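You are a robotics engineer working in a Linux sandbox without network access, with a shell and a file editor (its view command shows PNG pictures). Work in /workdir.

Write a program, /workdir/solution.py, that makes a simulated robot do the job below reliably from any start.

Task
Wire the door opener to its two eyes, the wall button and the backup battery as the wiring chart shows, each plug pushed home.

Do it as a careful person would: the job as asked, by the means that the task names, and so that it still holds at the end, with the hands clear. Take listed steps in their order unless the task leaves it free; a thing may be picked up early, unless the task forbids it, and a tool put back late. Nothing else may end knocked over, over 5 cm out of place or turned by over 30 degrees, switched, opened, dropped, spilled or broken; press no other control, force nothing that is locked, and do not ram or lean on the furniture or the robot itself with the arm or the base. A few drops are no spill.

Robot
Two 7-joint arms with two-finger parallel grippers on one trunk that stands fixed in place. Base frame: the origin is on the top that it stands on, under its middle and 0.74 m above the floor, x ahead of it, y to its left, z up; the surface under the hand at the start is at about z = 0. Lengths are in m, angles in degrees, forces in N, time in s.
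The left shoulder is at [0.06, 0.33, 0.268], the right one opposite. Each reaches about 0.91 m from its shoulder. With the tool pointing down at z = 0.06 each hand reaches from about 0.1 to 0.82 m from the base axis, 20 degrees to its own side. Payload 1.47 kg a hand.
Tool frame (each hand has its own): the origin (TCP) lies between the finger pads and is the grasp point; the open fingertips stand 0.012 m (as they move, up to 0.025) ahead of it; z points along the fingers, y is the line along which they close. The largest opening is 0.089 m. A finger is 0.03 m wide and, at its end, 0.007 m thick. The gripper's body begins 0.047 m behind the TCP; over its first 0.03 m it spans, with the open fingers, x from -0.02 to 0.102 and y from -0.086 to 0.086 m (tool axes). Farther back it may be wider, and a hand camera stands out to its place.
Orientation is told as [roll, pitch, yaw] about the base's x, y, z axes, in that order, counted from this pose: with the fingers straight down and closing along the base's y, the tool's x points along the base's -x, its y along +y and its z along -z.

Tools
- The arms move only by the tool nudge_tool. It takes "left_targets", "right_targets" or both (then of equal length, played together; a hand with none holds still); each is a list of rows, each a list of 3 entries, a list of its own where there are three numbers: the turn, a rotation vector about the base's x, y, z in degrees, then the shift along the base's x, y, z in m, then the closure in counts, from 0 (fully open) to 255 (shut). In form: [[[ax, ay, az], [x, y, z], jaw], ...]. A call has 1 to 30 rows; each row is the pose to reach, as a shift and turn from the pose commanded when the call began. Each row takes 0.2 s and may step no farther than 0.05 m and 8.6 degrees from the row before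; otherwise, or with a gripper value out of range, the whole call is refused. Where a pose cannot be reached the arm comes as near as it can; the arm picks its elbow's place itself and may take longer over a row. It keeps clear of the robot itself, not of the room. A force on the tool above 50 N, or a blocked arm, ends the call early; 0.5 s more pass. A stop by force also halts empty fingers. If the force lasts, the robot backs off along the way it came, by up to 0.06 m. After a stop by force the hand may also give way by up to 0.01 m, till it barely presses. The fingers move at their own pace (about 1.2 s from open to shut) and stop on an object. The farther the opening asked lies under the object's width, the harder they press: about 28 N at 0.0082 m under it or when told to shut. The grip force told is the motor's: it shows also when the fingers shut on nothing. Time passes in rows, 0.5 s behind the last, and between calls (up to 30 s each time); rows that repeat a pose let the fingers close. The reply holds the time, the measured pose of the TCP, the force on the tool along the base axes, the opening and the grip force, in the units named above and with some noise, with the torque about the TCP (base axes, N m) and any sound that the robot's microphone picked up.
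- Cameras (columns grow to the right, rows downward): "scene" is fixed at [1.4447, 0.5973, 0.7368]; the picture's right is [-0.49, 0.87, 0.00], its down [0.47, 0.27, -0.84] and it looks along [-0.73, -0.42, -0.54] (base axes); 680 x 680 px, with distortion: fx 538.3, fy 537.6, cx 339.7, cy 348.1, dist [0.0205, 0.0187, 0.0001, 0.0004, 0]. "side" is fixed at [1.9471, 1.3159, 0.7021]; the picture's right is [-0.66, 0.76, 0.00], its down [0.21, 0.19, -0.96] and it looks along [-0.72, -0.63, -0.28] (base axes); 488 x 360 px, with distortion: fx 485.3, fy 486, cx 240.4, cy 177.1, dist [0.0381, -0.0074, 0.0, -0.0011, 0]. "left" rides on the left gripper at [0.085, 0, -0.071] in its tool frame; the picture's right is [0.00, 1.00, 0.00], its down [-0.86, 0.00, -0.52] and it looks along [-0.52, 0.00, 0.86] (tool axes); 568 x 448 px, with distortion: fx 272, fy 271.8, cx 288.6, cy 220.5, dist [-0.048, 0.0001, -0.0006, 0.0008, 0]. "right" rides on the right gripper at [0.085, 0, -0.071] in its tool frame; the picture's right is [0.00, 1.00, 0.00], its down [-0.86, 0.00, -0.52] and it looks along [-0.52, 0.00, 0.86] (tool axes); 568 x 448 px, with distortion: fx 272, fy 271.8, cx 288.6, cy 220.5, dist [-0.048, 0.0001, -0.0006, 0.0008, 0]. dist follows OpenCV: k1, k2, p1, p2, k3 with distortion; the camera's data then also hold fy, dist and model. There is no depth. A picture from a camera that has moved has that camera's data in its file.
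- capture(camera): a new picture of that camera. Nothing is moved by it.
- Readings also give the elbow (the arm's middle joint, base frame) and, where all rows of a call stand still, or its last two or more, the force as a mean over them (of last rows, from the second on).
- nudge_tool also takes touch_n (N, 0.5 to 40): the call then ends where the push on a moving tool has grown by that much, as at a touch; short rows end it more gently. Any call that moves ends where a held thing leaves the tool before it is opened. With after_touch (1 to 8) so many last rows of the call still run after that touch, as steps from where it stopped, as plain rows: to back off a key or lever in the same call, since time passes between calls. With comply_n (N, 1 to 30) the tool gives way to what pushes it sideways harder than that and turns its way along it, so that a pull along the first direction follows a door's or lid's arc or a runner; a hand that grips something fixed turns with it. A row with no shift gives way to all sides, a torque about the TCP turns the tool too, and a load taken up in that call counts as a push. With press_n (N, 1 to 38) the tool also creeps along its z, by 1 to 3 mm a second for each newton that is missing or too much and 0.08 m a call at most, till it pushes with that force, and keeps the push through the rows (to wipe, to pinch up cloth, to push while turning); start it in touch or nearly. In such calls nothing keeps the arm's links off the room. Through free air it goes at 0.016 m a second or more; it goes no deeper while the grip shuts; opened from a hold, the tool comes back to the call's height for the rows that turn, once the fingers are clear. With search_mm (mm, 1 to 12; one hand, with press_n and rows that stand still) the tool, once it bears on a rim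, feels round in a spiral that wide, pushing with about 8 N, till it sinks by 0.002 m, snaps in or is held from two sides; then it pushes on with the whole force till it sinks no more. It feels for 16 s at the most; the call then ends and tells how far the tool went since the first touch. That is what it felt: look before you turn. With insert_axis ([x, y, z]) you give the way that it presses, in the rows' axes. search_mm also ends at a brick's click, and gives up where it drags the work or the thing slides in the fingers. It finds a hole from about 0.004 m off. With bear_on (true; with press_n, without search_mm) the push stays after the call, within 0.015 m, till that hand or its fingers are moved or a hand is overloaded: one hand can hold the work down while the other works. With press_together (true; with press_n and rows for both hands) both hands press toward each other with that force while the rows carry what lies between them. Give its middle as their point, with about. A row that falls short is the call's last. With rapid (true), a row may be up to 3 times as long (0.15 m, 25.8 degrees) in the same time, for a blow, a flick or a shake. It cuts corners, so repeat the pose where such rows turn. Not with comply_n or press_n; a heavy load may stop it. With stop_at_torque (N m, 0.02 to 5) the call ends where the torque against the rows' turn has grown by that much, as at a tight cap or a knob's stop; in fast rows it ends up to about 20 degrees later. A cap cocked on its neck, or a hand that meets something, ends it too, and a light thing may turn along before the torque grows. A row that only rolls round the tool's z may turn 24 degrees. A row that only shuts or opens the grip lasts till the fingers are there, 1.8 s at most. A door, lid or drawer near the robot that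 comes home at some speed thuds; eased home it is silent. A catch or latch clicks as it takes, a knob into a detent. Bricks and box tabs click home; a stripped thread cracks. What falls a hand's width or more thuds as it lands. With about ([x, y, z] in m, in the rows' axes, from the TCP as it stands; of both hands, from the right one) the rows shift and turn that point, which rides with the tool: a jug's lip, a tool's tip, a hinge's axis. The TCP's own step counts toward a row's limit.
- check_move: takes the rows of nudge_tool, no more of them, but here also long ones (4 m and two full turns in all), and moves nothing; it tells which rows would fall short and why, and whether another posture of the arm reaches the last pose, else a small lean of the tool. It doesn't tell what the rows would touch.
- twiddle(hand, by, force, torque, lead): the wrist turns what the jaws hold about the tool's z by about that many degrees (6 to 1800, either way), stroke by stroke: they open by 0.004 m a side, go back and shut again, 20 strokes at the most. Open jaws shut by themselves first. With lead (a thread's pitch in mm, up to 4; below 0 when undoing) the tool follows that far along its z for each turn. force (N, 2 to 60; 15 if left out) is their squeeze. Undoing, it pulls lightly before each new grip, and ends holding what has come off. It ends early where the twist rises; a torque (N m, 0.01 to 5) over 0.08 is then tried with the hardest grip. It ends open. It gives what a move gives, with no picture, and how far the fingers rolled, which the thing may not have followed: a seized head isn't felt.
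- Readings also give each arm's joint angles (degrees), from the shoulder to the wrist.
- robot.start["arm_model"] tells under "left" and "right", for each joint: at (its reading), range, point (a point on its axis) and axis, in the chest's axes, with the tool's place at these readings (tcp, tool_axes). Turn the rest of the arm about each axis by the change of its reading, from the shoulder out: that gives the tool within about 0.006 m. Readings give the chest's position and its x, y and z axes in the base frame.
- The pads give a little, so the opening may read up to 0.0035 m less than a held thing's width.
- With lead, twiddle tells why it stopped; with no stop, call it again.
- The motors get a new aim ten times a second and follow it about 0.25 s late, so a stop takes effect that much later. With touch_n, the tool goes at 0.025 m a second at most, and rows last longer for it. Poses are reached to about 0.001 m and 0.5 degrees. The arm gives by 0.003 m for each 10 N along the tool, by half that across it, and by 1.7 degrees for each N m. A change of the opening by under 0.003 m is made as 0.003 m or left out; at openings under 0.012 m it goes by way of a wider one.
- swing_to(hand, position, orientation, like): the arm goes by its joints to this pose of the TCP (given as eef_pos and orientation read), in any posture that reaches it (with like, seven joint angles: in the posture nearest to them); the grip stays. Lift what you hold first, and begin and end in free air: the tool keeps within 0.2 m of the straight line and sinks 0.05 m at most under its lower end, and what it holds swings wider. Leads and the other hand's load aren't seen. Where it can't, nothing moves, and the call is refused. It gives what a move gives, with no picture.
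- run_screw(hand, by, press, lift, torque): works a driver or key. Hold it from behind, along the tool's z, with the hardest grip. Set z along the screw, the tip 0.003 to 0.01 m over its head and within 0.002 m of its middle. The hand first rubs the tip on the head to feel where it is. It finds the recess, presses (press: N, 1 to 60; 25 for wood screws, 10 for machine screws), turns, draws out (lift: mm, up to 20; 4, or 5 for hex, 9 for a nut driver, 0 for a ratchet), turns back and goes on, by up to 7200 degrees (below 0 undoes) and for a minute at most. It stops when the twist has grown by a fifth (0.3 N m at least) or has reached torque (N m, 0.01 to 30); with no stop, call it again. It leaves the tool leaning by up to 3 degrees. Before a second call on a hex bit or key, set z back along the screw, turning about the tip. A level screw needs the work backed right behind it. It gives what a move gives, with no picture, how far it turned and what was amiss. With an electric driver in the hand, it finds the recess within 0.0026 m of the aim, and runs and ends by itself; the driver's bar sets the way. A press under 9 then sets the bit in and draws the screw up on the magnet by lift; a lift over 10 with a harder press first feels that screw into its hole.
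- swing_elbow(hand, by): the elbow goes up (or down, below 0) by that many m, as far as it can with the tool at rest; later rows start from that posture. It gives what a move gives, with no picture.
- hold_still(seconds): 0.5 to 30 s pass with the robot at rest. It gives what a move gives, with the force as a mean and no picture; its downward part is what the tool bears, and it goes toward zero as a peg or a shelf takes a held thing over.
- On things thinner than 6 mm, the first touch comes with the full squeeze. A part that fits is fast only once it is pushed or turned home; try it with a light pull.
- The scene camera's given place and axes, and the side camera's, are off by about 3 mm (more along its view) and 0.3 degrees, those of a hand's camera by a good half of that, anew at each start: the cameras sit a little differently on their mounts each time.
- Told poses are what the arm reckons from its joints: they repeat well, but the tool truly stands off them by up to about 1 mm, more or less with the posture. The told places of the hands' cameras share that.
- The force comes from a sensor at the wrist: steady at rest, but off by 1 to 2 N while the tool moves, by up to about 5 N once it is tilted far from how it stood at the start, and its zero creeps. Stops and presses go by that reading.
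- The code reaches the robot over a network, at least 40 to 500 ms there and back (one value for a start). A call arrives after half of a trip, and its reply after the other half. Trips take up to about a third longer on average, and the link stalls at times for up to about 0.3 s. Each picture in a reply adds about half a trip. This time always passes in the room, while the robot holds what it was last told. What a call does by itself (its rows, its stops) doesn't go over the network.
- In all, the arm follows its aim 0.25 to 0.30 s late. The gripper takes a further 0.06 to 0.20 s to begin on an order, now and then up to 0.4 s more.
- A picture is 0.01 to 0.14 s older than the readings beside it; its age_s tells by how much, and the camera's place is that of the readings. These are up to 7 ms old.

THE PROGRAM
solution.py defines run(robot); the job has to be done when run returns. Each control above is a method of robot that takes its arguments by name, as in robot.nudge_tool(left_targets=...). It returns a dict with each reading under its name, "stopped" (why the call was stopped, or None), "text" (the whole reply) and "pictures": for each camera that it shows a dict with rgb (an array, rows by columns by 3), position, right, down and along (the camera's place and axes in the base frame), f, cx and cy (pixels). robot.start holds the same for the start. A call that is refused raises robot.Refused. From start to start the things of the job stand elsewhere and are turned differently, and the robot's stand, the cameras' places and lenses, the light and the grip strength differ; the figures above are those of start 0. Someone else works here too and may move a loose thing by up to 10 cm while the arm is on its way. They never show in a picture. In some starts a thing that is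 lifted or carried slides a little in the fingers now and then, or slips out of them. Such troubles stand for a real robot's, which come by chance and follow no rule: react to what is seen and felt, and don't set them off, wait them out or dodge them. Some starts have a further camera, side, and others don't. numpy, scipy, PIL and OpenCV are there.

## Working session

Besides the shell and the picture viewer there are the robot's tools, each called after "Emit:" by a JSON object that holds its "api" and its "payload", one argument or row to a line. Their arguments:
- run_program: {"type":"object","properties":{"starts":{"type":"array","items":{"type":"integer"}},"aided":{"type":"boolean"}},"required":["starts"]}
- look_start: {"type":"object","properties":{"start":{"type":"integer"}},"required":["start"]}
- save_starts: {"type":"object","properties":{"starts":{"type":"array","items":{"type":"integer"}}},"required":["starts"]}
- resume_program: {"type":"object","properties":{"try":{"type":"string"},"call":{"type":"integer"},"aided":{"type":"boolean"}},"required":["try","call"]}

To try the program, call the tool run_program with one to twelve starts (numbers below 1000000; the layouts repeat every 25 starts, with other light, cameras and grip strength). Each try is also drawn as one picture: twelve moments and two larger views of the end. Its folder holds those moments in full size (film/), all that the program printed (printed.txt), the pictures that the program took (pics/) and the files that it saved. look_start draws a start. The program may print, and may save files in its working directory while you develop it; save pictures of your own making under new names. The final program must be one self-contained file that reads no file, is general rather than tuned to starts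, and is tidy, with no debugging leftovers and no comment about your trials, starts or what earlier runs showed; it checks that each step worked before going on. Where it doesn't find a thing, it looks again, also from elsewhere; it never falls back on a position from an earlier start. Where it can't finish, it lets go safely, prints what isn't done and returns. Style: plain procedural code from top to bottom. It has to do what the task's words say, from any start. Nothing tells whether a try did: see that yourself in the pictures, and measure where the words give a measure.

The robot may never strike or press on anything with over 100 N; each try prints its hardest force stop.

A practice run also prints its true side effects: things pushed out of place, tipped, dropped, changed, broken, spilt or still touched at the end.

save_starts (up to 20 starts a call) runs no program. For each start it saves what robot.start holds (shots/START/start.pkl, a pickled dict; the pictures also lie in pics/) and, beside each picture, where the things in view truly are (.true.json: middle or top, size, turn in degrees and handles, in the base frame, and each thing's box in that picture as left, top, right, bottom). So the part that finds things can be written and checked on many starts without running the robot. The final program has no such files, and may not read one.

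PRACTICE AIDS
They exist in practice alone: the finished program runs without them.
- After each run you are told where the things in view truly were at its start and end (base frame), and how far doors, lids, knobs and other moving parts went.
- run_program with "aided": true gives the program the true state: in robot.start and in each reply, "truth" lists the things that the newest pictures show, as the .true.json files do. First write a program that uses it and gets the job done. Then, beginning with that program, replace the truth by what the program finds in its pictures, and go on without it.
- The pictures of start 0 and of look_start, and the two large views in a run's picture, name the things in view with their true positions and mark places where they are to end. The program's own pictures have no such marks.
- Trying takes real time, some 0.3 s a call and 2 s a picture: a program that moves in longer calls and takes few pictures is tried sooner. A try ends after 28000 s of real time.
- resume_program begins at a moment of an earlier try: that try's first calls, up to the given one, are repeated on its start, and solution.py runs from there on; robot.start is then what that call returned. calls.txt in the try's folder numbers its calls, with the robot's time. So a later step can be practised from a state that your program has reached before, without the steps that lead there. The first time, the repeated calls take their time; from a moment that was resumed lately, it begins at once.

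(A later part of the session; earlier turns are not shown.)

```bash
cd /workdir && ./lg 012_start13
```

```text
102.8  {n: 1} | [187.5, 41.1, 73.6] [-0.1, 18.9, -0.0] F [0.1, -0.4, -0.2] w 0.0148
103.6  {n: 1} | [188.6, 37.7, 74.8] [-0.2, 18.9, -0.0] F [-0.1, -0.0, -0.2] w 0.0148
   # aim 0 1.5 [0.5623, 12.5749, 2.2995]
105.2  {n: 9, 'touch_n': 6} | [187.7, 33.7, 75.1] [0.6, 18.3, 0.1] F [0.1, 0.6, -0.5] w 0.0148 stopped in row 5 : touch
   # pushed 6 [-0.284, 8.6146, 1.0995] False
106.1  {n: 1} | [188.1, 34.0, 74.9] [-0.3, 19.0, -0.0] F [0.5, 4.6, -2.2] w 0.0148
106.9  {n: 1} | [188.1, 34.0, 74.8] [-0.2, 19.1, -0.1] F [0.6, 5.0, -2.4] w 0.0148
107.8  {n: 1} | [188.3, 33.1, 74.3] [0.4, 18.7, -0.1] F [-0.7, 4.0, -1.2] w 0.0148
108.6  {n: 1} | [188.5, 33.1, 74.2] [-0.0, 18.7, -0.1] F [1.1, 6.2, -3.2] w 0.0148
109.4  {n: 1} | [188.5, 33.1, 74.2] [-0.0, 18.7, -0.1] F [1.1, 6.1, -1.9] w 0.0148
110.2  {n: 1} | [188.5, 33.2, 73.9] [-0.3, 19.1, 0.2] F [1.2, 7.7, -2.6] w 0.0148
111.0  {n: 1} | [188.3, 33.1, 73.5] [-0.1, 19.2, 0.1] F [0.1, 6.6, -0.4] w 0.0148
   # at [0.2819, 8.0492, 0.9995]
   # true [('red', [188.2, 21.2, 51.0], 135.0, 90)]
112.5  {n: 3} | [186.4, 36.3, 70.7] [-0.1, 19.5, -0.3] F [-0.1, -0.3, -0.4] w 0.0148
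113.3  {n: 1} | [186.7, 37.6, 72.7] [-0.1, 18.8, -0.2] F [0.3, 0.1, -0.7] w 0.0148
   # aim -2 0 [-1.3468, 12.5031, 0.1995]
114.8  {n: 9, 'touch_n': 6} | [186.9, 33.4, 73.3] [0.1, 18.7, 0.2] F [0.4, 0.6, -0.9] w 0.0148 stopped in row 5 : touch
   # pushed 6 [0.8676, 8.3313, 0.7995] False
115.7  {n: 1} | [186.8, 33.3, 73.1] [0.2, 18.5, -0.1] F [1.2, 3.3, -1.7] w 0.0148
116.6  {n: 1} | [186.9, 33.4, 72.9] [-0.0, 18.8, 0.2] F [1.7, 4.5, -1.3] w 0.0148
117.4  {n: 1} | [186.9, 33.4, 73.0] [0.0, 18.8, 0.3] F [1.4, 5.0, -1.0] w 0.0148
118.2  {n: 1} | [187.2, 33.2, 73.1] [0.2, 18.8, -0.4] F [1.3, 6.0, -1.3] w 0.0148
119.0  {n: 1} | [187.2, 33.2, 73.0] [-0.2, 18.8, 0.3] F [0.9, 7.4, -2.6] w 0.0148
119.8  {n: 1} | [187.2, 33.3, 72.9] [0.1, 18.9, 0.0] F [2.1, 8.3, -1.3] w 0.0148
120.6  {n: 1} | [187.2, 33.3, 72.9] [0.1, 19.0, -0.0] F [2.0, 8.4, -1.3] w 0.0148
   # at [-0.8495, 8.19, 0.3995]
   # true [('red', [187.5, 21.9, 51.0], 135.0, 90)]
122.2  {n: 3} | [190.1, 35.7, 68.7] [-0.5, 19.6, -0.6] F [0.0, -0.3, -0.4] w 0.0148
123.0  {n: 1} | [189.5, 38.4, 71.2] [0.1, 19.0, 0.3] F [-0.1, -0.2, -0.4] w 0.0148
   # aim 1.5 -1.5 [1.4811, 13.3532, -1.3005]
124.8  {n: 10, 'touch_n': 6} | [189.5, 32.4, 72.2] [0.1, 18.5, 0.3] F [-0.2, 0.6, -0.9] w 0.0148 stopped in row 6 : touch
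   # pushed 6 [-0.0155, 7.2721, 1.1995] False
125.6  {n: 1} | [189.8, 32.6, 71.7] [-0.3, 19.1, -0.0] F [0.8, 3.3, -0.1] w 0.0148
126.4  {n: 1} | [189.6, 32.5, 71.9] [0.2, 18.8, -0.2] F [-1.7, 3.5, 1.5] w 0.0148
127.3  {n: 1} | [189.4, 32.0, 72.4] [0.1, 18.6, -0.3] F [0.4, 5.4, -2.0] w 0.0148
128.2  {n: 1} | [189.3, 32.0, 72.3] [-0.1, 18.8, 0.4] F [0.8, 5.9, -1.8] w 0.0148
129.0  {n: 1} | [189.3, 31.7, 72.5] [-0.0, 19.1, -0.1] F [-0.0, 7.1, -1.5] w 0.0148
129.8  {n: 1} | [189.2, 31.5, 72.8] [0.1, 18.5, -0.0] F [-0.2, 6.9, 0.5] w 0.0148
130.7  {n: 1} | [189.2, 31.5, 72.6] [-0.2, 18.9, 0.2] F [-0.3, 6.5, -0.2] w 0.0148
   # at [1.2021, 6.4234, 0.0995]
   # true [('red', [188.9, 20.5, 50.0], 135.0, 90)]
132.0  {n: 3} | [189.1, 35.5, 70.4] [-0.2, 19.9, -0.3] F [-0.1, -0.4, -0.4] w 0.0148
132.9  {n: 1} | [187.6, 38.7, 72.7] [-0.1, 18.7, 0.1] F [-0.1, -0.4, -0.7] w 0.0148
   # aim 0 0 [-0.3575, 13.635, 0.1995]
134.7  {n: 10, 'touch_n': 6} | [187.6, 32.8, 73.4] [0.2, 18.5, -0.2] F [-0.3, 0.3, 0.7] w 0.0148 stopped in row 6 : touch
   # pushed 6 [-0.3543, 7.6953, 0.8995] False
135.6  {n: 1} | [187.6, 32.9, 73.1] [-0.0, 19.0, 0.2] F [1.9, 4.5, -2.5] w 0.0148
136.4  {n: 1} | [187.6, 32.8, 73.2] [0.1, 18.9, -0.2] F [0.3, 4.5, -2.0] w 0.0148
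137.2  {n: 1} | [187.6, 32.7, 73.3] [0.1, 18.7, -0.1] F [0.6, 6.4, -1.4] w 0.0148
138.0  {n: 1} | [187.6, 32.7, 73.3] [0.1, 18.7, -0.1] F [0.6, 6.3, -1.5] w 0.0148
138.8  {n: 1} | [187.6, 32.6, 72.6] [-0.1, 18.9, 0.7] F [0.6, 6.8, -0.5] w 0.0148
139.6  {n: 1} | [187.9, 32.6, 72.7] [0.1, 18.8, -0.4] F [0.6, 7.6, -1.7] w 0.0148
140.5  {n: 1} | [187.9, 32.6, 72.7] [0.1, 18.8, -0.4] F [0.6, 7.8, -1.8] w 0.0148
   # at [-0.142, 7.4833, 0.1995]
   # true [('red', [188.2, 21.2, 51.0], 135.0, 90)]
141.5  {n: 1} | [187.8, 32.4, 72.7] [-0.0, 18.7, 0.5] F [2.2, 9.5, -2.9] w 0.0148
   # t [('red', [188.2, 21.2, 51.0], 135.0, 90)]
142.4  {n: 1} | [188.4, 32.1, 72.9] [-0.3, 18.9, -0.4] F [2.0, 10.8, -3.3] w 0.0148
   # t [('red', [188.2, 21.2, 50.0], 135.0, 90)]
143.4  {n: 1} | [188.0, 31.9, 72.9] [0.2, 18.6, 0.2] F [3.3, 12.4, -4.4] w 0.0148
   # t [('red', [188.9, 20.5, 50.0], 135.0, 90)]
144.4  {n: 1} | [188.6, 30.2, 72.3] [0.1, 19.0, -0.1] F [3.7, 12.0, -5.3] w 0.0148
   # t [('red', [188.9, 19.1, 50.0], 135.0, 90)]
145.4  {n: 1} | [188.6, 30.0, 72.6] [0.2, 18.6, -0.1] F [5.5, 13.0, -6.3] w 0.0148
   # t [('red', [188.2, 18.4, 50.0], 135.0, 90)]
146.5  {n: 1} | [188.7, 29.7, 72.8] [-0.2, 18.6, -0.2] F [7.1, 15.8, -8.0] w 0.0152
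   # t [('red', [188.2, 18.4, 50.0], 135.0, 89)]
147.5  {n: 1} | [188.2, 29.7, 73.3] [-0.2, 18.5, -0.2] F [8.1, 17.3, -8.3] w 0.0152
   # t [('red', [188.2, 18.4, 51.0], 135.0, 89)]
148.5  {n: 1} | [187.9, 29.5, 73.6] [0.0, 18.7, 0.3] F [9.4, 18.3, -7.9] w 0.0152
   # t [('red', [188.2, 18.4, 51.0], 136.0, 88)]
149.4  {n: 1} | [187.8, 29.4, 73.8] [0.3, 18.7, -0.0] F [8.5, 19.0, -6.6] w 0.0152
   # t [('red', [188.2, 18.4, 51.0], 136.0, 88)]
150.4  {n: 1} | [187.9, 29.0, 74.0] [0.0, 19.0, -0.0] F [8.5, 20.1, -5.3] w 0.0152
   # t [('red', [188.2, 18.4, 51.0], 136.0, 87)]
151.4  {n: 1} | [188.1, 28.8, 74.1] [-0.1, 18.9, -0.2] F [8.5, 19.7, -3.9] w 0.0152
   # t [('red', [188.2, 18.4, 51.0], 136.0, 87)]
152.4  {n: 1} | [188.0, 28.8, 74.1] [-0.1, 18.8, -0.1] F [9.3, 20.5, -2.7] w 0.0152
   # t [('red', [188.2, 18.4, 51.0], 136.0, 87)]
153.4  {n: 1} | [188.0, 28.5, 74.1] [-0.1, 18.8, -0.1] F [8.5, 21.0, -1.6] w 0.0152
   # t [('red', [188.2, 16.9, 51.0], 136.0, 87)]
154.4  {n: 1} | [187.9, 28.1, 73.9] [-0.1, 18.6, -0.0] F [9.1, 23.6, -2.5] w 0.0152
   # t [('red', [188.2, 16.9, 51.0], 136.0, 86)]
155.4  {n: 1} | [187.9, 28.0, 73.6] [0.3, 19.0, -0.2] F [7.9, 22.2, 1.2] w 0.0152
   # t [('red', [188.2, 16.9, 51.0], 137.0, 87)]
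156.4  {n: 1} | [188.1, 27.6, 73.8] [0.1, 18.8, -0.3] F [7.6, 20.9, 3.4] w 0.0152
   # t [('red', [188.2, 14.1, 51.0], 136.0, 87)]
   # true [('red', [188.2, 14.1, 51.0], 136.0, 87)]
157.7  {n: 1} | [188.4, 24.9, 73.1] [-0.2, 19.8, -0.5] F [5.9, 13.3, 5.4] w 0.0152
159.3  {n: 1} | [188.4, 24.8, 73.0] [-0.2, 19.9, -0.5] F [0.0, -0.1, -0.3] w 0.0252
   # open [('red', [188.9, 13.4, 51.0], 136.0, 88)]
161.3  {n: 2} | [184.5, 54.3, 59.1] [-0.7, 20.2, -0.8] F [0.0, -0.4, -0.5] w 0.0252
162.3  {n: 1} | [185.2, 54.4, 59.1] [-0.6, 20.1, -0.8] F [2.1, 0.4, -0.8] w 0.0084
   # closed [('red', [187.5, 13.4, 50.0], 138.0, 89)]
164.4  {n: 7, 'touch_n': 4} | [186.6, 50.4, 63.4] [-0.2, 18.8, -0.2] F [1.3, 0.7, -0.9] w 0.0084 stopped in row 7 : touch
   # touch [('red', [187.5, 13.4, 51.0], 138.0, 88)]
165.4  {n: 1} | [186.5, 50.3, 63.4] [-0.2, 18.7, -0.2] F [1.7, 2.8, -1.7] w 0.0084
   # t [('red', [187.5, 13.4, 51.0], 138.0, 88)]
166.5  {n: 1} | [186.2, 50.2, 63.4] [0.5, 18.8, 0.1] F [1.3, 4.2, -2.5] w 0.0084
   # t [('red', [187.5, 13.4, 51.0], 138.0, 88)]
167.5  {n: 1} | [186.4, 50.2, 63.5] [0.2, 18.7, -0.2] F [1.4, 4.4, -2.3] w 0.0084
   # t [('red', [187.5, 13.4, 51.0], 138.0, 88)]
168.5  {n: 1} | [186.4, 50.2, 63.6] [-0.0, 18.6, 0.2] F [2.0, 6.4, -3.2] w 0.0084
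   # t [('red', [187.5, 13.4, 51.0], 138.0, 88)]
169.4  {n: 1} | [186.6, 50.1, 63.6] [-0.1, 18.8, -0.2] F [1.9, 8.6, -4.2] w 0.0084
   # t [('red', [187.5, 13.4, 51.0], 138.0, 88)]
170.4  {n: 1} | [186.7, 50.1, 63.7] [-0.1, 18.8, -0.2] F [1.1, 9.2, -2.9] w 0.0084
   # t [('red', [187.5, 13.4, 51.0], 138.0, 88)]
171.4  {n: 1} | [186.6, 50.0, 63.8] [0.2, 18.6, -0.0] F [2.0, 11.0, -4.1] w 0.0084
   # t [('red', [187.5, 13.4, 51.0], 138.0, 88)]
172.4  {n: 1} | [186.7, 50.0, 63.9] [0.2, 18.8, -0.1] F [2.0, 13.2, -4.7] w 0.0084
   # t [('red', [187.5, 13.4, 51.0], 137.0, 88)]
173.4  {n: 1} | [186.6, 49.8, 64.2] [-0.0, 18.6, -0.2] F [2.7, 14.6, -4.6] w 0.0088
   # t [('red', [188.2, 14.1, 51.0], 137.0, 88)]
174.4  {n: 1} | [186.5, 49.8, 64.1] [0.3, 19.0, -0.0] F [4.2, 15.5, -4.7] w 0.0088
   # t [('red', [188.2, 14.1, 51.0], 137.0, 88)]
175.4  {n: 1} | [186.7, 49.7, 64.2] [-0.1, 18.8, 0.1] F [3.7, 16.0, -3.2] w 0.0088
   # t [('red', [188.2, 14.1, 51.0], 137.0, 88)]
176.4  {n: 1} | [186.6, 49.6, 64.2] [-0.0, 18.6, 0.2] F [4.0, 18.2, -4.2] w 0.0088
   # t [('red', [188.2, 14.1, 51.0], 137.0, 88)]
177.4  {n: 1} | [186.5, 49.6, 64.3] [0.1, 18.6, -0.2] F [5.1, 19.8, -4.4] w 0.0092
   # t [('red', [188.2, 14.1, 51.0], 137.0, 88)]
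178.5  {n: 1} | [186.6, 49.5, 64.3] [-0.1, 18.5, -0.3] F [4.7, 20.6, -4.1] w 0.0088
   # t [('red', [188.2, 14.1, 51.0], 137.0, 88)]
179.4  {n: 1} | [186.4, 49.5, 64.0] [0.1, 18.7, -0.1] F [5.4, 22.9, -4.1] w 0.0092
   # t [('red', [187.5, 13.4, 51.0], 137.0, 88)]
180.5  {n: 1} | [186.4, 49.5, 63.9] [0.1, 18.6, -0.0] F [4.9, 23.9, -4.1] w 0.0088
   # t [('red', [187.5, 13.4, 51.0], 137.0, 88)]
   # end [('red', [187.5, 13.4, 51.0], 137.0, 88)]
   # rear [-1.6548, -2.5857, -1.9525]
181.6  {n: 1} | [186.8, 49.6, 61.7] [-0.3, 20.0, -0.1] F [3.8, 10.0, -0.9] w 0.0088
183.3  {n: 1} | [186.8, 49.8, 62.0] [-0.2, 19.9, -0.0] F [-0.4, -0.4, -0.3] w 0.0252
184.1  {n: 1} | [186.6, 55.7, 90.9] [-0.7, 20.9, -0.6] F [-0.1, -0.4, -0.8] w 0.0252
   # free [('red', [187.5, 13.4, 50.0], 138.0, 90)]
```

```bash
cd /workdir && cat src/a_head.py src/e_arm.py src/h_plug.py
```

```text
"""Wire the door opener: eight plugs, each picked from the table and pushed into its socket.

Everything is reckoned in the board's frame: the origin lies on the table under the middle of
the opener's front, x runs along that front, y points out of it and z is up. A plug's frame has
its origin in the middle of the shoulder that seats on the socket and y toward the cable, so a
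plug that is home stands unturned at its socket. A pose is a pair (position, rotation matrix).
"""
import itertools

import cv2
import numpy as np
from scipy import ndimage
from scipy.spatial import cKDTree
from scipy.spatial.transform import Rotation

# ---------------------------------------------------------------- the things of the job

# Sockets: place along the front and kind of connector.
SOCKETS = {
    "receiver eye": (-0.281, "jack"),
    "wall button": (-0.188, "modular"),
    "opener BUTTON": (-0.081, "modular"),
    "opener RECEIVER": (-0.027, "jack"),
    "opener SENDER": (0.027, "jack"),
    "opener BATTERY": (0.081, "barrel"),
    "backup battery": (0.188, "barrel"),
    "sender eye": (0.281, "jack"),
}
# The wiring chart, in the order of work: the inner leads first, so that the outer ones hang round them.
CHART = {
    "red": ("opener BATTERY", "backup battery"),
    "yellow": ("opener BUTTON", "wall button"),
    "green": ("opener RECEIVER", "receiver eye"),
    "orange": ("opener SENDER", "sender eye"),
}
SOCKET_Z = 0.050
TIP_LENGTH = {"jack": 0.014, "barrel": 0.010, "modular": 0.013}
HOLE = {"jack": (0.0040, 0.0040), "barrel": (0.0060, 0.0060), "modular": (0.0125, 0.0085)}
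HUES = {"red": (-25, 11), "orange": (11, 38), "yellow": (38, 78), "green": (90, 170)}
PLUG_HALF = 0.0075
PLUG_LENGTH = 0.040
CABLE_LENGTH = 0.34

# The board and what stands on it, as boxes (x0, x1, y0, y1, z0, z1).
BOXES = np.array([
    (-0.330, 0.330, -0.180, 0.000, 0.000, 0.012),    # board
    (-0.125, 0.125, -0.160, 0.000, 0.012, 0.132),    # opener
    (-0.105, 0.105, -0.140, -0.012, 0.132, 0.174),   # lamp and sprocket
    (0.143, 0.233, -0.070, 0.000, 0.012, 0.112),     # battery
    (-0.223, -0.153, -0.040, 0.002, 0.012, 0.132),   # wall button
    (0.254, 0.308, -0.045, 0.004, 0.012, 0.120),     # sender eye
    (-0.308, -0.254, -0.045, 0.004, 0.012, 0.120),   # receiver eye
])

# Contrasts by which the board is known from above: the kind of shade, a patch (x0, x1, y0, y1, z)
# that has more of it and a patch that has less.
LANDMARKS = [
    ("grey", (-0.09, 0.09, -0.075, -0.050, 0.165), (-0.12, 0.12, -0.155, -0.140, 0.132)),
    ("grey", (-0.09, 0.09, -0.045, -0.020, 0.165), (-0.12, 0.12, -0.004, -0.002, 0.100)),
    ("grey", (0.00, 0.09, -0.075, -0.020, 0.165), (0.15, 0.23, -0.065, -0.005, 0.112)),
    ("grey", (-0.219, -0.157, -0.036, -0.004, 0.132), (-0.123, -0.121, -0.150, -0.010, 0.110)),
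    ("grey", (-0.219, -0.157, -0.036, -0.004, 0.132), (-0.303, -0.259, -0.040, -0.004, 0.070)),
    ("grey", (-0.12, 0.12, -0.215, -0.190, 0.000), (-0.12, 0.12, -0.158, -0.150, 0.120)),
    ("cork", (-0.325, -0.14, -0.175, -0.080, 0.012), (-0.33, -0.14, -0.215, -0.190, 0.000)),
    ("cork", (0.140, 0.325, -0.175, -0.090, 0.012), (0.14, 0.33, 0.010, 0.030, 0.000)),
]

# ---------------------------------------------------------------- the hand

HANDS = ("left", "right")
TOOL_DOWN = np.diag([-1.0, 1.0, -1.0])
FULL_OPENING, OPENING = 0.0888, 0.025
FINGER_HALF = 0.015
FINGER_TIP = 0.0245
CAMERA_PLACE = np.array([0.085, 0.0, -0.071])
WRIST_BACK, WRIST_ASIDE = 0.247, 0.076
EASY_STRETCH, EASY_NEARNESS = 0.635, 0.222
TILT = 19
# The hand behind its fingers, as boxes in the tool frame.
HAND_BOXES = [
    (-0.015, 0.015, -0.026, 0.026, -0.020, 0.024),   # fingers
    (-0.012, 0.012, -0.064, 0.064, -0.065, -0.030),  # knuckles
    (-0.022, 0.031, -0.051, 0.051, -0.150, -0.047),  # body
    (-0.055, -0.030, -0.017, 0.017, -0.120, -0.082),  # plug box
    (0.030, 0.107, -0.018, 0.018, -0.100, -0.067),   # camera
    (-0.045, 0.045, -0.045, 0.045, -0.250, -0.150),  # wrist
]
# Edges of an open finger as the hand's camera sees them (tool frame), with the finger to their right.
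FINGER_EDGES = np.array([
    [(0.0164, 0.0466, 0.0100), (0.0164, 0.0502, 0.0100)],
    [(0.0164, 0.0517, 0.0087), (0.0164, 0.0517, -0.0043)],
    [(-0.0103, 0.0443, 0.0101), (0.0127, 0.0443, 0.0101)],
    [(-0.0131, 0.0444, -0.0233), (-0.0131, 0.0444, 0.0067)],
])

STATE = {}


# ---------------------------------------------------------------- geometry

def turn(axis, degrees):
    return Rotation.from_euler(axis, degrees, degrees=True).as_matrix()


def unit(vectors):
    return vectors / (np.linalg.norm(vectors, axis=-1, keepdims=True) + 1e-12)


def wrap(degrees):
    return (degrees + 180.0) % 360.0 - 180.0


def place(pose, points):
    return np.asarray(points) @ pose[1].T + pose[0]


def chain(outer, inner):
    return place(outer, inner[0]), outer[1] @ inner[1]


def inverse(pose):
    return -pose[1].T @ pose[0], pose[1].T


def shifted(pose, shift):
    return pose[0] + shift, pose[1]


def posed(numbers):
    """The pose of (x, y, z, yaw, pitch, roll); a positive pitch raises a plug's cable end."""
    return np.array(numbers[:3], float), turn("ZXY", numbers[3:6])


def angles(rotation):
    return Rotation.from_matrix(rotation).as_euler("ZXY", degrees=True)


def corners(box):
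    return np.array(list(itertools.product(box[0:2], box[2:4], box[4:6])))


def grid(*axes):
    return np.stack(np.meshgrid(*axes, indexing="ij"), -1).astype(float)


def filled(box, spacing):
    """Points that fill the box, no farther apart than the spacing."""
    spans = np.reshape(box, (3, 2))
    return grid(*(np.linspace(low, high, int(np.ceil((high - low) / spacing)) + 1) for low, high in spans)).reshape(-1, 3)


def socket_point(name):
    return np.array([SOCKETS[name][0], 0.0, SOCKET_Z])




# ---------------------------------------------------------------- moving the arm

def reading(name, hand=None):
    return STATE["reply"][f"{hand or STATE['hand']}_{name}"]


def take_reply(reply):
    STATE["reply"] = reply
    STATE["tools"] = {hand: (np.array(reading("eef_pos", hand)), turn("xyz", reading("orientation", hand)) @ TOOL_DOWN)
                      for hand in HANDS}


def command(control, **arguments):
    """Run one of the robot's controls; True if it was neither refused nor stopped."""
    try:
        take_reply(getattr(STATE["robot"], control)(**arguments))
    except STATE["robot"].Refused as refusal:
        print("Refused:", refusal)
        note("refused", refusal)  # DBG
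        return False
    log(control, {k: len(v) if "targets" in k else v for k, v in arguments.items() if k not in ("position", "orientation", "like", "insert_axis")})  # DBG
    return not STATE["reply"]["stopped"]


def tool_pose(hand=None):
    return chain(inverse(STATE["board"]), STATE["tools"][hand or STATE["hand"]])


def hand_turn(yaw, tilt, roll=0.0):
    """The tool over a plug that lies at this yaw: leaning back toward the cable, the camera behind."""
    return turn("ZYX", [yaw, -roll, -tilt]) @ turn("z", -90) @ TOOL_DOWN


def backed(pose, distance):
    return shifted(pose, -distance * pose[1][:, 2])


def shoulder(hand=None):
    point = np.add(STATE["model"][hand or STATE["hand"]]["point"][1], STATE["reply"]["chest position"])
    return place(inverse(STATE["board"]), point)


def strain(pose, hand=None):
    """By how many m the pose lies beyond the arm's easy reach, or too near its column; below 0 it is fine."""
    axis = pose[1][:, 2]
    wrist = pose[0] - WRIST_BACK * axis - shoulder(hand)
    stretch = np.linalg.norm(wrist - WRIST_ASIDE * unit(wrist - (wrist @ axis) * axis))
    parts = place(pose, [(0, 0, 0), (0.05, 0, -0.08), (0, 0, -WRIST_BACK)]) - shoulder(hand)
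    return max(stretch - EASY_STRETCH, EASY_NEARNESS - np.linalg.norm(parts[:, :2], axis=1).min())


def leaned(pose, pivot, slack=0.0):
    """The pose, leaned about the pivot toward or away from the arm as little as easy reach asks."""
    across = unit(np.cross(pivot - shoulder(), (0, 0, 1)))
    options = []
    for lean in sorted(range(-40, 41, 2), key=abs):
        rotation = Rotation.from_rotvec(lean * across, degrees=True).as_matrix()
        options.append((pivot + rotation @ (pose[0] - pivot), rotation @ pose[1]))
        if strain(options[-1]) <= slack:
            break
    return min(options, key=strain)


def yaw_of(pose):
    return np.degrees(np.arctan2(pose[1][1, 1], pose[1][0, 1]))


def wrist_angle(pose, hand=None):
    """About how far the last joint is turned in this pose, counted on from the yaw at the sockets."""
    outward = pose[0] - WRIST_BACK * pose[1][:, 2] - shoulder(hand)
    return wrap(90 - np.degrees(np.arctan2(outward[1], outward[0]))) + yaw_of(pose)


HAND_POINTS = np.vstack([filled(box, 0.013) for box in HAND_BOXES])


def clearance(pose):
    """The least gap between the hand and what stands on the board."""
    points, boxes = place(pose, HAND_POINTS), solids()[:, None]
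    gaps = np.maximum(boxes[..., 0::2] - points, points - boxes[..., 1::2])
    return np.linalg.norm(np.maximum(gaps, 0), axis=2).min()


def workable(pose, slack=0.014):
    """Whether the hand can come down to this pose along its fingers."""
    return abs(wrist_angle(pose)) < 160 and all(strain(step) < slack and clearance(step) > 0.004
                                                for step in (pose, backed(pose, 0.04)))


def steps_through(path, start, step, degrees=7.5):
    """Poses that lead in small steps from the start through those of the path."""
    rows, last = [], start
    for pose in path:
        twist = Rotation.from_matrix(pose[1] @ last[1].T).as_rotvec(degrees=True)
        count = int(max(1, np.ceil(np.linalg.norm(pose[0] - last[0]) / step), np.ceil(np.linalg.norm(twist) / degrees)))
        for part in np.arange(1, count + 1) / count:
            rows.append((last[0] + part * (pose[0] - last[0]),
                         Rotation.from_rotvec(part * twist, degrees=True).as_matrix() @ last[1]))
        last = pose
    return rows


def nudge(poses, **options):
    start, to_base = tool_pose(), STATE["board"][1]
    rows = [[(to_base @ Rotation.from_matrix(rotation @ start[1].T).as_rotvec(degrees=True)).tolist(),
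             (to_base @ (position - start[0])).tolist(), STATE["jaw"]] for position, rotation in poses]
    return command("nudge_tool", **{STATE["hand"] + "_targets": rows}, **options)


def move(path, opening=None, step=0.04, **options):
    """Move the working hand through the poses; True if nothing stopped it."""
    if opening is not None:
        STATE["jaw"] = int(round(255 * (1 - opening / FULL_OPENING)))
    poses = steps_through(path, tool_pose(), step)
    return all(nudge(poses[first:first + 30], **options) for first in range(0, len(poses), 30))


def route(start, goal, height):
    """A path to the goal that rises to the height (of the TCP), turns on the way and keeps clear of the board."""
    twist = yaw_of(goal) - yaw_of(start)
    rest = Rotation.from_matrix(turn("z", -twist) @ goal[1] @ start[1].T).as_rotvec()
    legs = int(max(2, np.linalg.norm(goal[0] - start[0]) / 0.035 + 1, abs(twist) / 7 + 1))
    slack = max(strain(start), strain(goal), 0) + 0.006
    best = None
    for higher, outward in ((0, 0), (0, 0.04), (0.02, 0.08), (0.05, 0.12), (0.12, 0.10)):
        first, last = (np.append(pose[0][:2], max(pose[0][2], height + higher)) for pose in (start, goal))
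        path = []
        for part in np.linspace(0, 1, legs + 1):
            position = first + part * (last - first) + (0, outward * min(1, 4 * part, 4 - 4 * part), 0)
            rotation = turn("z", part * twist) @ Rotation.from_rotvec(part * rest).as_matrix() @ start[1]
            path.append(leaned((position, rotation), position, slack))
        gap = min(clearance(pose) for pose in steps_through(path, path[0], 0.02, 10))
        if best is None or gap > best[0]:
            best = gap, path
        if gap > min(0.02, 0.8 * clearance(start), 0.8 * clearance(goal)):
            break
    path = best[1]
    return path[int(path[0][0][2] < start[0][2] + 0.004):len(path) - int(path[-1][0][2] < goal[0][2] + 0.004)] + [goal]


def travel(goal, opening=None, height=0.10):
    """Go to the pose by a clear route; True if the hand got there."""
    return move(route(tool_pose(), goal, height), opening) and np.linalg.norm(tool_pose()[0] - goal[0]) < 0.008


def swing(hand, pose):
    """Take an arm to the pose by its joints, into the plain posture with the elbow up."""
    position, rotation = chain(STATE["board"], pose)
    outward = position - WRIST_BACK * rotation[:, 2] - place(STATE["board"], shoulder(hand))
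    sense = -np.sign(STATE["model"][hand]["axis"][0][2])
    like = [-sense * np.degrees(np.arctan2(outward[1], outward[0])), 10, 0, 110, 0, 70,
            sense * wrap(wrist_angle(pose, hand))]
    orientation = Rotation.from_matrix(rotation @ TOOL_DOWN).as_euler("xyz", degrees=True)
    return command("swing_to", hand=hand, position=position.tolist(), orientation=orientation.tolist(),
                   like=[float(angle) for angle in like])


def view_of(picture, camera):
    """The picture as a view in the board's frame. A hand's picture also renews that tool's pose."""
    view = make_view(picture)
    if camera in HANDS:
        rig = STATE["rig"].setdefault(camera, chain(inverse(STATE["tools"][camera]), view["camera"]))
        STATE["tools"][camera] = chain(view["camera"], inverse(rig))
    view["camera"] = chain(inverse(STATE["board"]), view["camera"])
    if camera in HANDS:
        view["tool"] = tool_pose(camera)
        view["camera"] = shifted(view["camera"], view["tool"][1] @ STATE["mount"][camera])
        hide_hand(view, view["tool"], reading("gripper_width", camera))
    return view


def look(camera=None):
    camera = camera or STATE["hand"]
    reply = STATE["robot"].capture(camera=camera)
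    view = view_of(reply["pictures"][camera], camera)
    keep(view, reply)  # DBG
    return view


def viewpoint(target, yaw, tilt, distance, drop=0.0):
    """The tool pose from which the camera sees the target just above the fingers, or higher by the drop."""
    rotation = hand_turn(yaw, tilt)
    sight = turn("y", -31 + drop) @ (0, 0, 1)
    return leaned((np.array(target) - rotation @ (CAMERA_PLACE + distance * sight), rotation), np.array(target))


# ---------------------------------------------------------------- pushing a plug home

def free_sockets(colour):
    return sorted((name for name in CHART[colour] if name not in STATE["home"]), key=lambda name: SOCKETS[name][0])


def seat_pose(name, grip):
    """The tool's pose at the socket; a round plug is rolled about its axis as far as the arm's reach asks."""
    rolls = sorted(range(-36, 37, 2), key=abs) if SOCKETS[name][1] != "modular" else [0]
    poses = [chain((socket_point(name), turn("y", roll)), inverse(grip)) for roll in rolls]
    return min(poses, key=lambda pose: max(0, strain(pose), strain(shifted(pose, (0, 0.05, 0)))))


def snapped():
    return "snap" in STATE["reply"]["text"]


def short_of(seat):
    return (tool_pose()[0] - seat[0])[1]


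def push(seat, force):
    """Push the held plug toward its socket till it bears with this force; True if it snapped in."""
    start = tool_pose()
    goal = np.array([start[0][0], seat[0][1] - 0.004 - 0.0009 * force, start[0][2]])
    ran_on = move([(goal, seat[1])], step=0.0025, touch_n=force)
    heard = snapped()
    if ran_on:
        move([shifted(tool_pose(), (tool_pose()[0] - goal) * (0, 1, 0))], step=0.004)
    note("pushed", force, (tool_pose()[0] - seat[0]) * 1e3, heard)  # DBG
    return heard


def press_home(seat, tip):
    """Push ever harder while the tip is in the socket; True once the plug snaps in."""
    return any(holds_plug() and short_of(seat) < tip - 0.002 and push(seat, force) for force in (16, 25, 33, 40))


def plug_in(colour, name, grip):
    """Carry the held plug to the socket and push it in; True if it went in."""
    seat, tip = seat_pose(name, grip), TIP_LENGTH[SOCKETS[name][1]]
    if not travel(shifted(seat, (0, tip + 0.028, 0))) or not holds_plug():
        return False
    view, in_hand = held_view(grip)
    if not sits_true(in_hand, colour):
        return False
    match = socket_match(dict(view, open=np.ones_like(view["open"])), name, 0.003, 0.008, 0.008)  # DBG
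    if match is not None:  # DBG
        note("socket", (np.array(np.unravel_index(match.argmax(), match.shape)) - len(match) // 2) * 0.25, match.max())  # DBG
    seat = shifted(seat, (0, 0, 0.0004))
    for gap in (0.016, 0.008, 0.003):
        move([shifted(seat, (0, tip + gap, 0))])
    note("aim", (tool_pose()[0] - seat[0]) * 1e3)  # DBG
    home = push(seat, 8)
    if not home and holds_plug() and short_of(seat) > tip - 0.0035:
        nudge([tool_pose()] * 3, press_n=20, search_mm=5, insert_axis=(-STATE["board"][1][:, 1]).tolist())
        home = snapped()
        note("searched", (tool_pose()[0] - seat[0]) * 1e3, home)  # DBG
    if home or press_home(seat, tip) or short_of(seat) < 0.006:
        return True
    move([shifted(tool_pose(), (0, tip + 0.015, 0))], step=0.004)
    return False


def stands_out(views, colour, name):
    """By how many m a plug stands out of the socket; None if no plug of that colour is seen there."""
    fits = [fit_plug(views, colour, [*(socket_point(name) + (0, out, 0)), 0, 0, roll], IN_SOCKET)
            for out in (0.0, 0.005, 0.010) for roll in (-25, 0, 25)]
    likeness = [plug_likeness(views, colour, posed(fit)) for fit in fits]
    note("stands", name, fits[np.argmax(likeness)], max(likeness))  # DBG
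    return fits[np.argmax(likeness)][1] if max(likeness) > 0.6 else None


def press_again(colour, name, out):
    """Take hold of a plug that stands out of its socket, and push it home."""
    lying = posed([0, 0, PLUG_HALF, 0, 0, 0])
    seat = seat_pose(name, chain(inverse(shifted(hand_over(lying), (0, 0.002, 0))), lying))
    pose = shifted(seat, (0, out, 0))
    if travel(backed(pose, 0.035), OPENING) and move([pose], touch_n=4):
        move([tool_pose()], 0.0)
        press_home(seat, out + 0.004)
    let_go()


def check_socket(colour, name, views):
    """Note whether the plug is home, after pressing it once more if it stands out."""
    out = stands_out(views, colour, name)
    if out is not None and out > 0.002:
        press_again(colour, name, out)
        out = stands_out([look()], colour, name)
    STATE["home"] = [other for other in STATE["home"] if other != name] + [name] * (out is not None)
    STATE["loose"][name] = out is not None and out > 0.002
```

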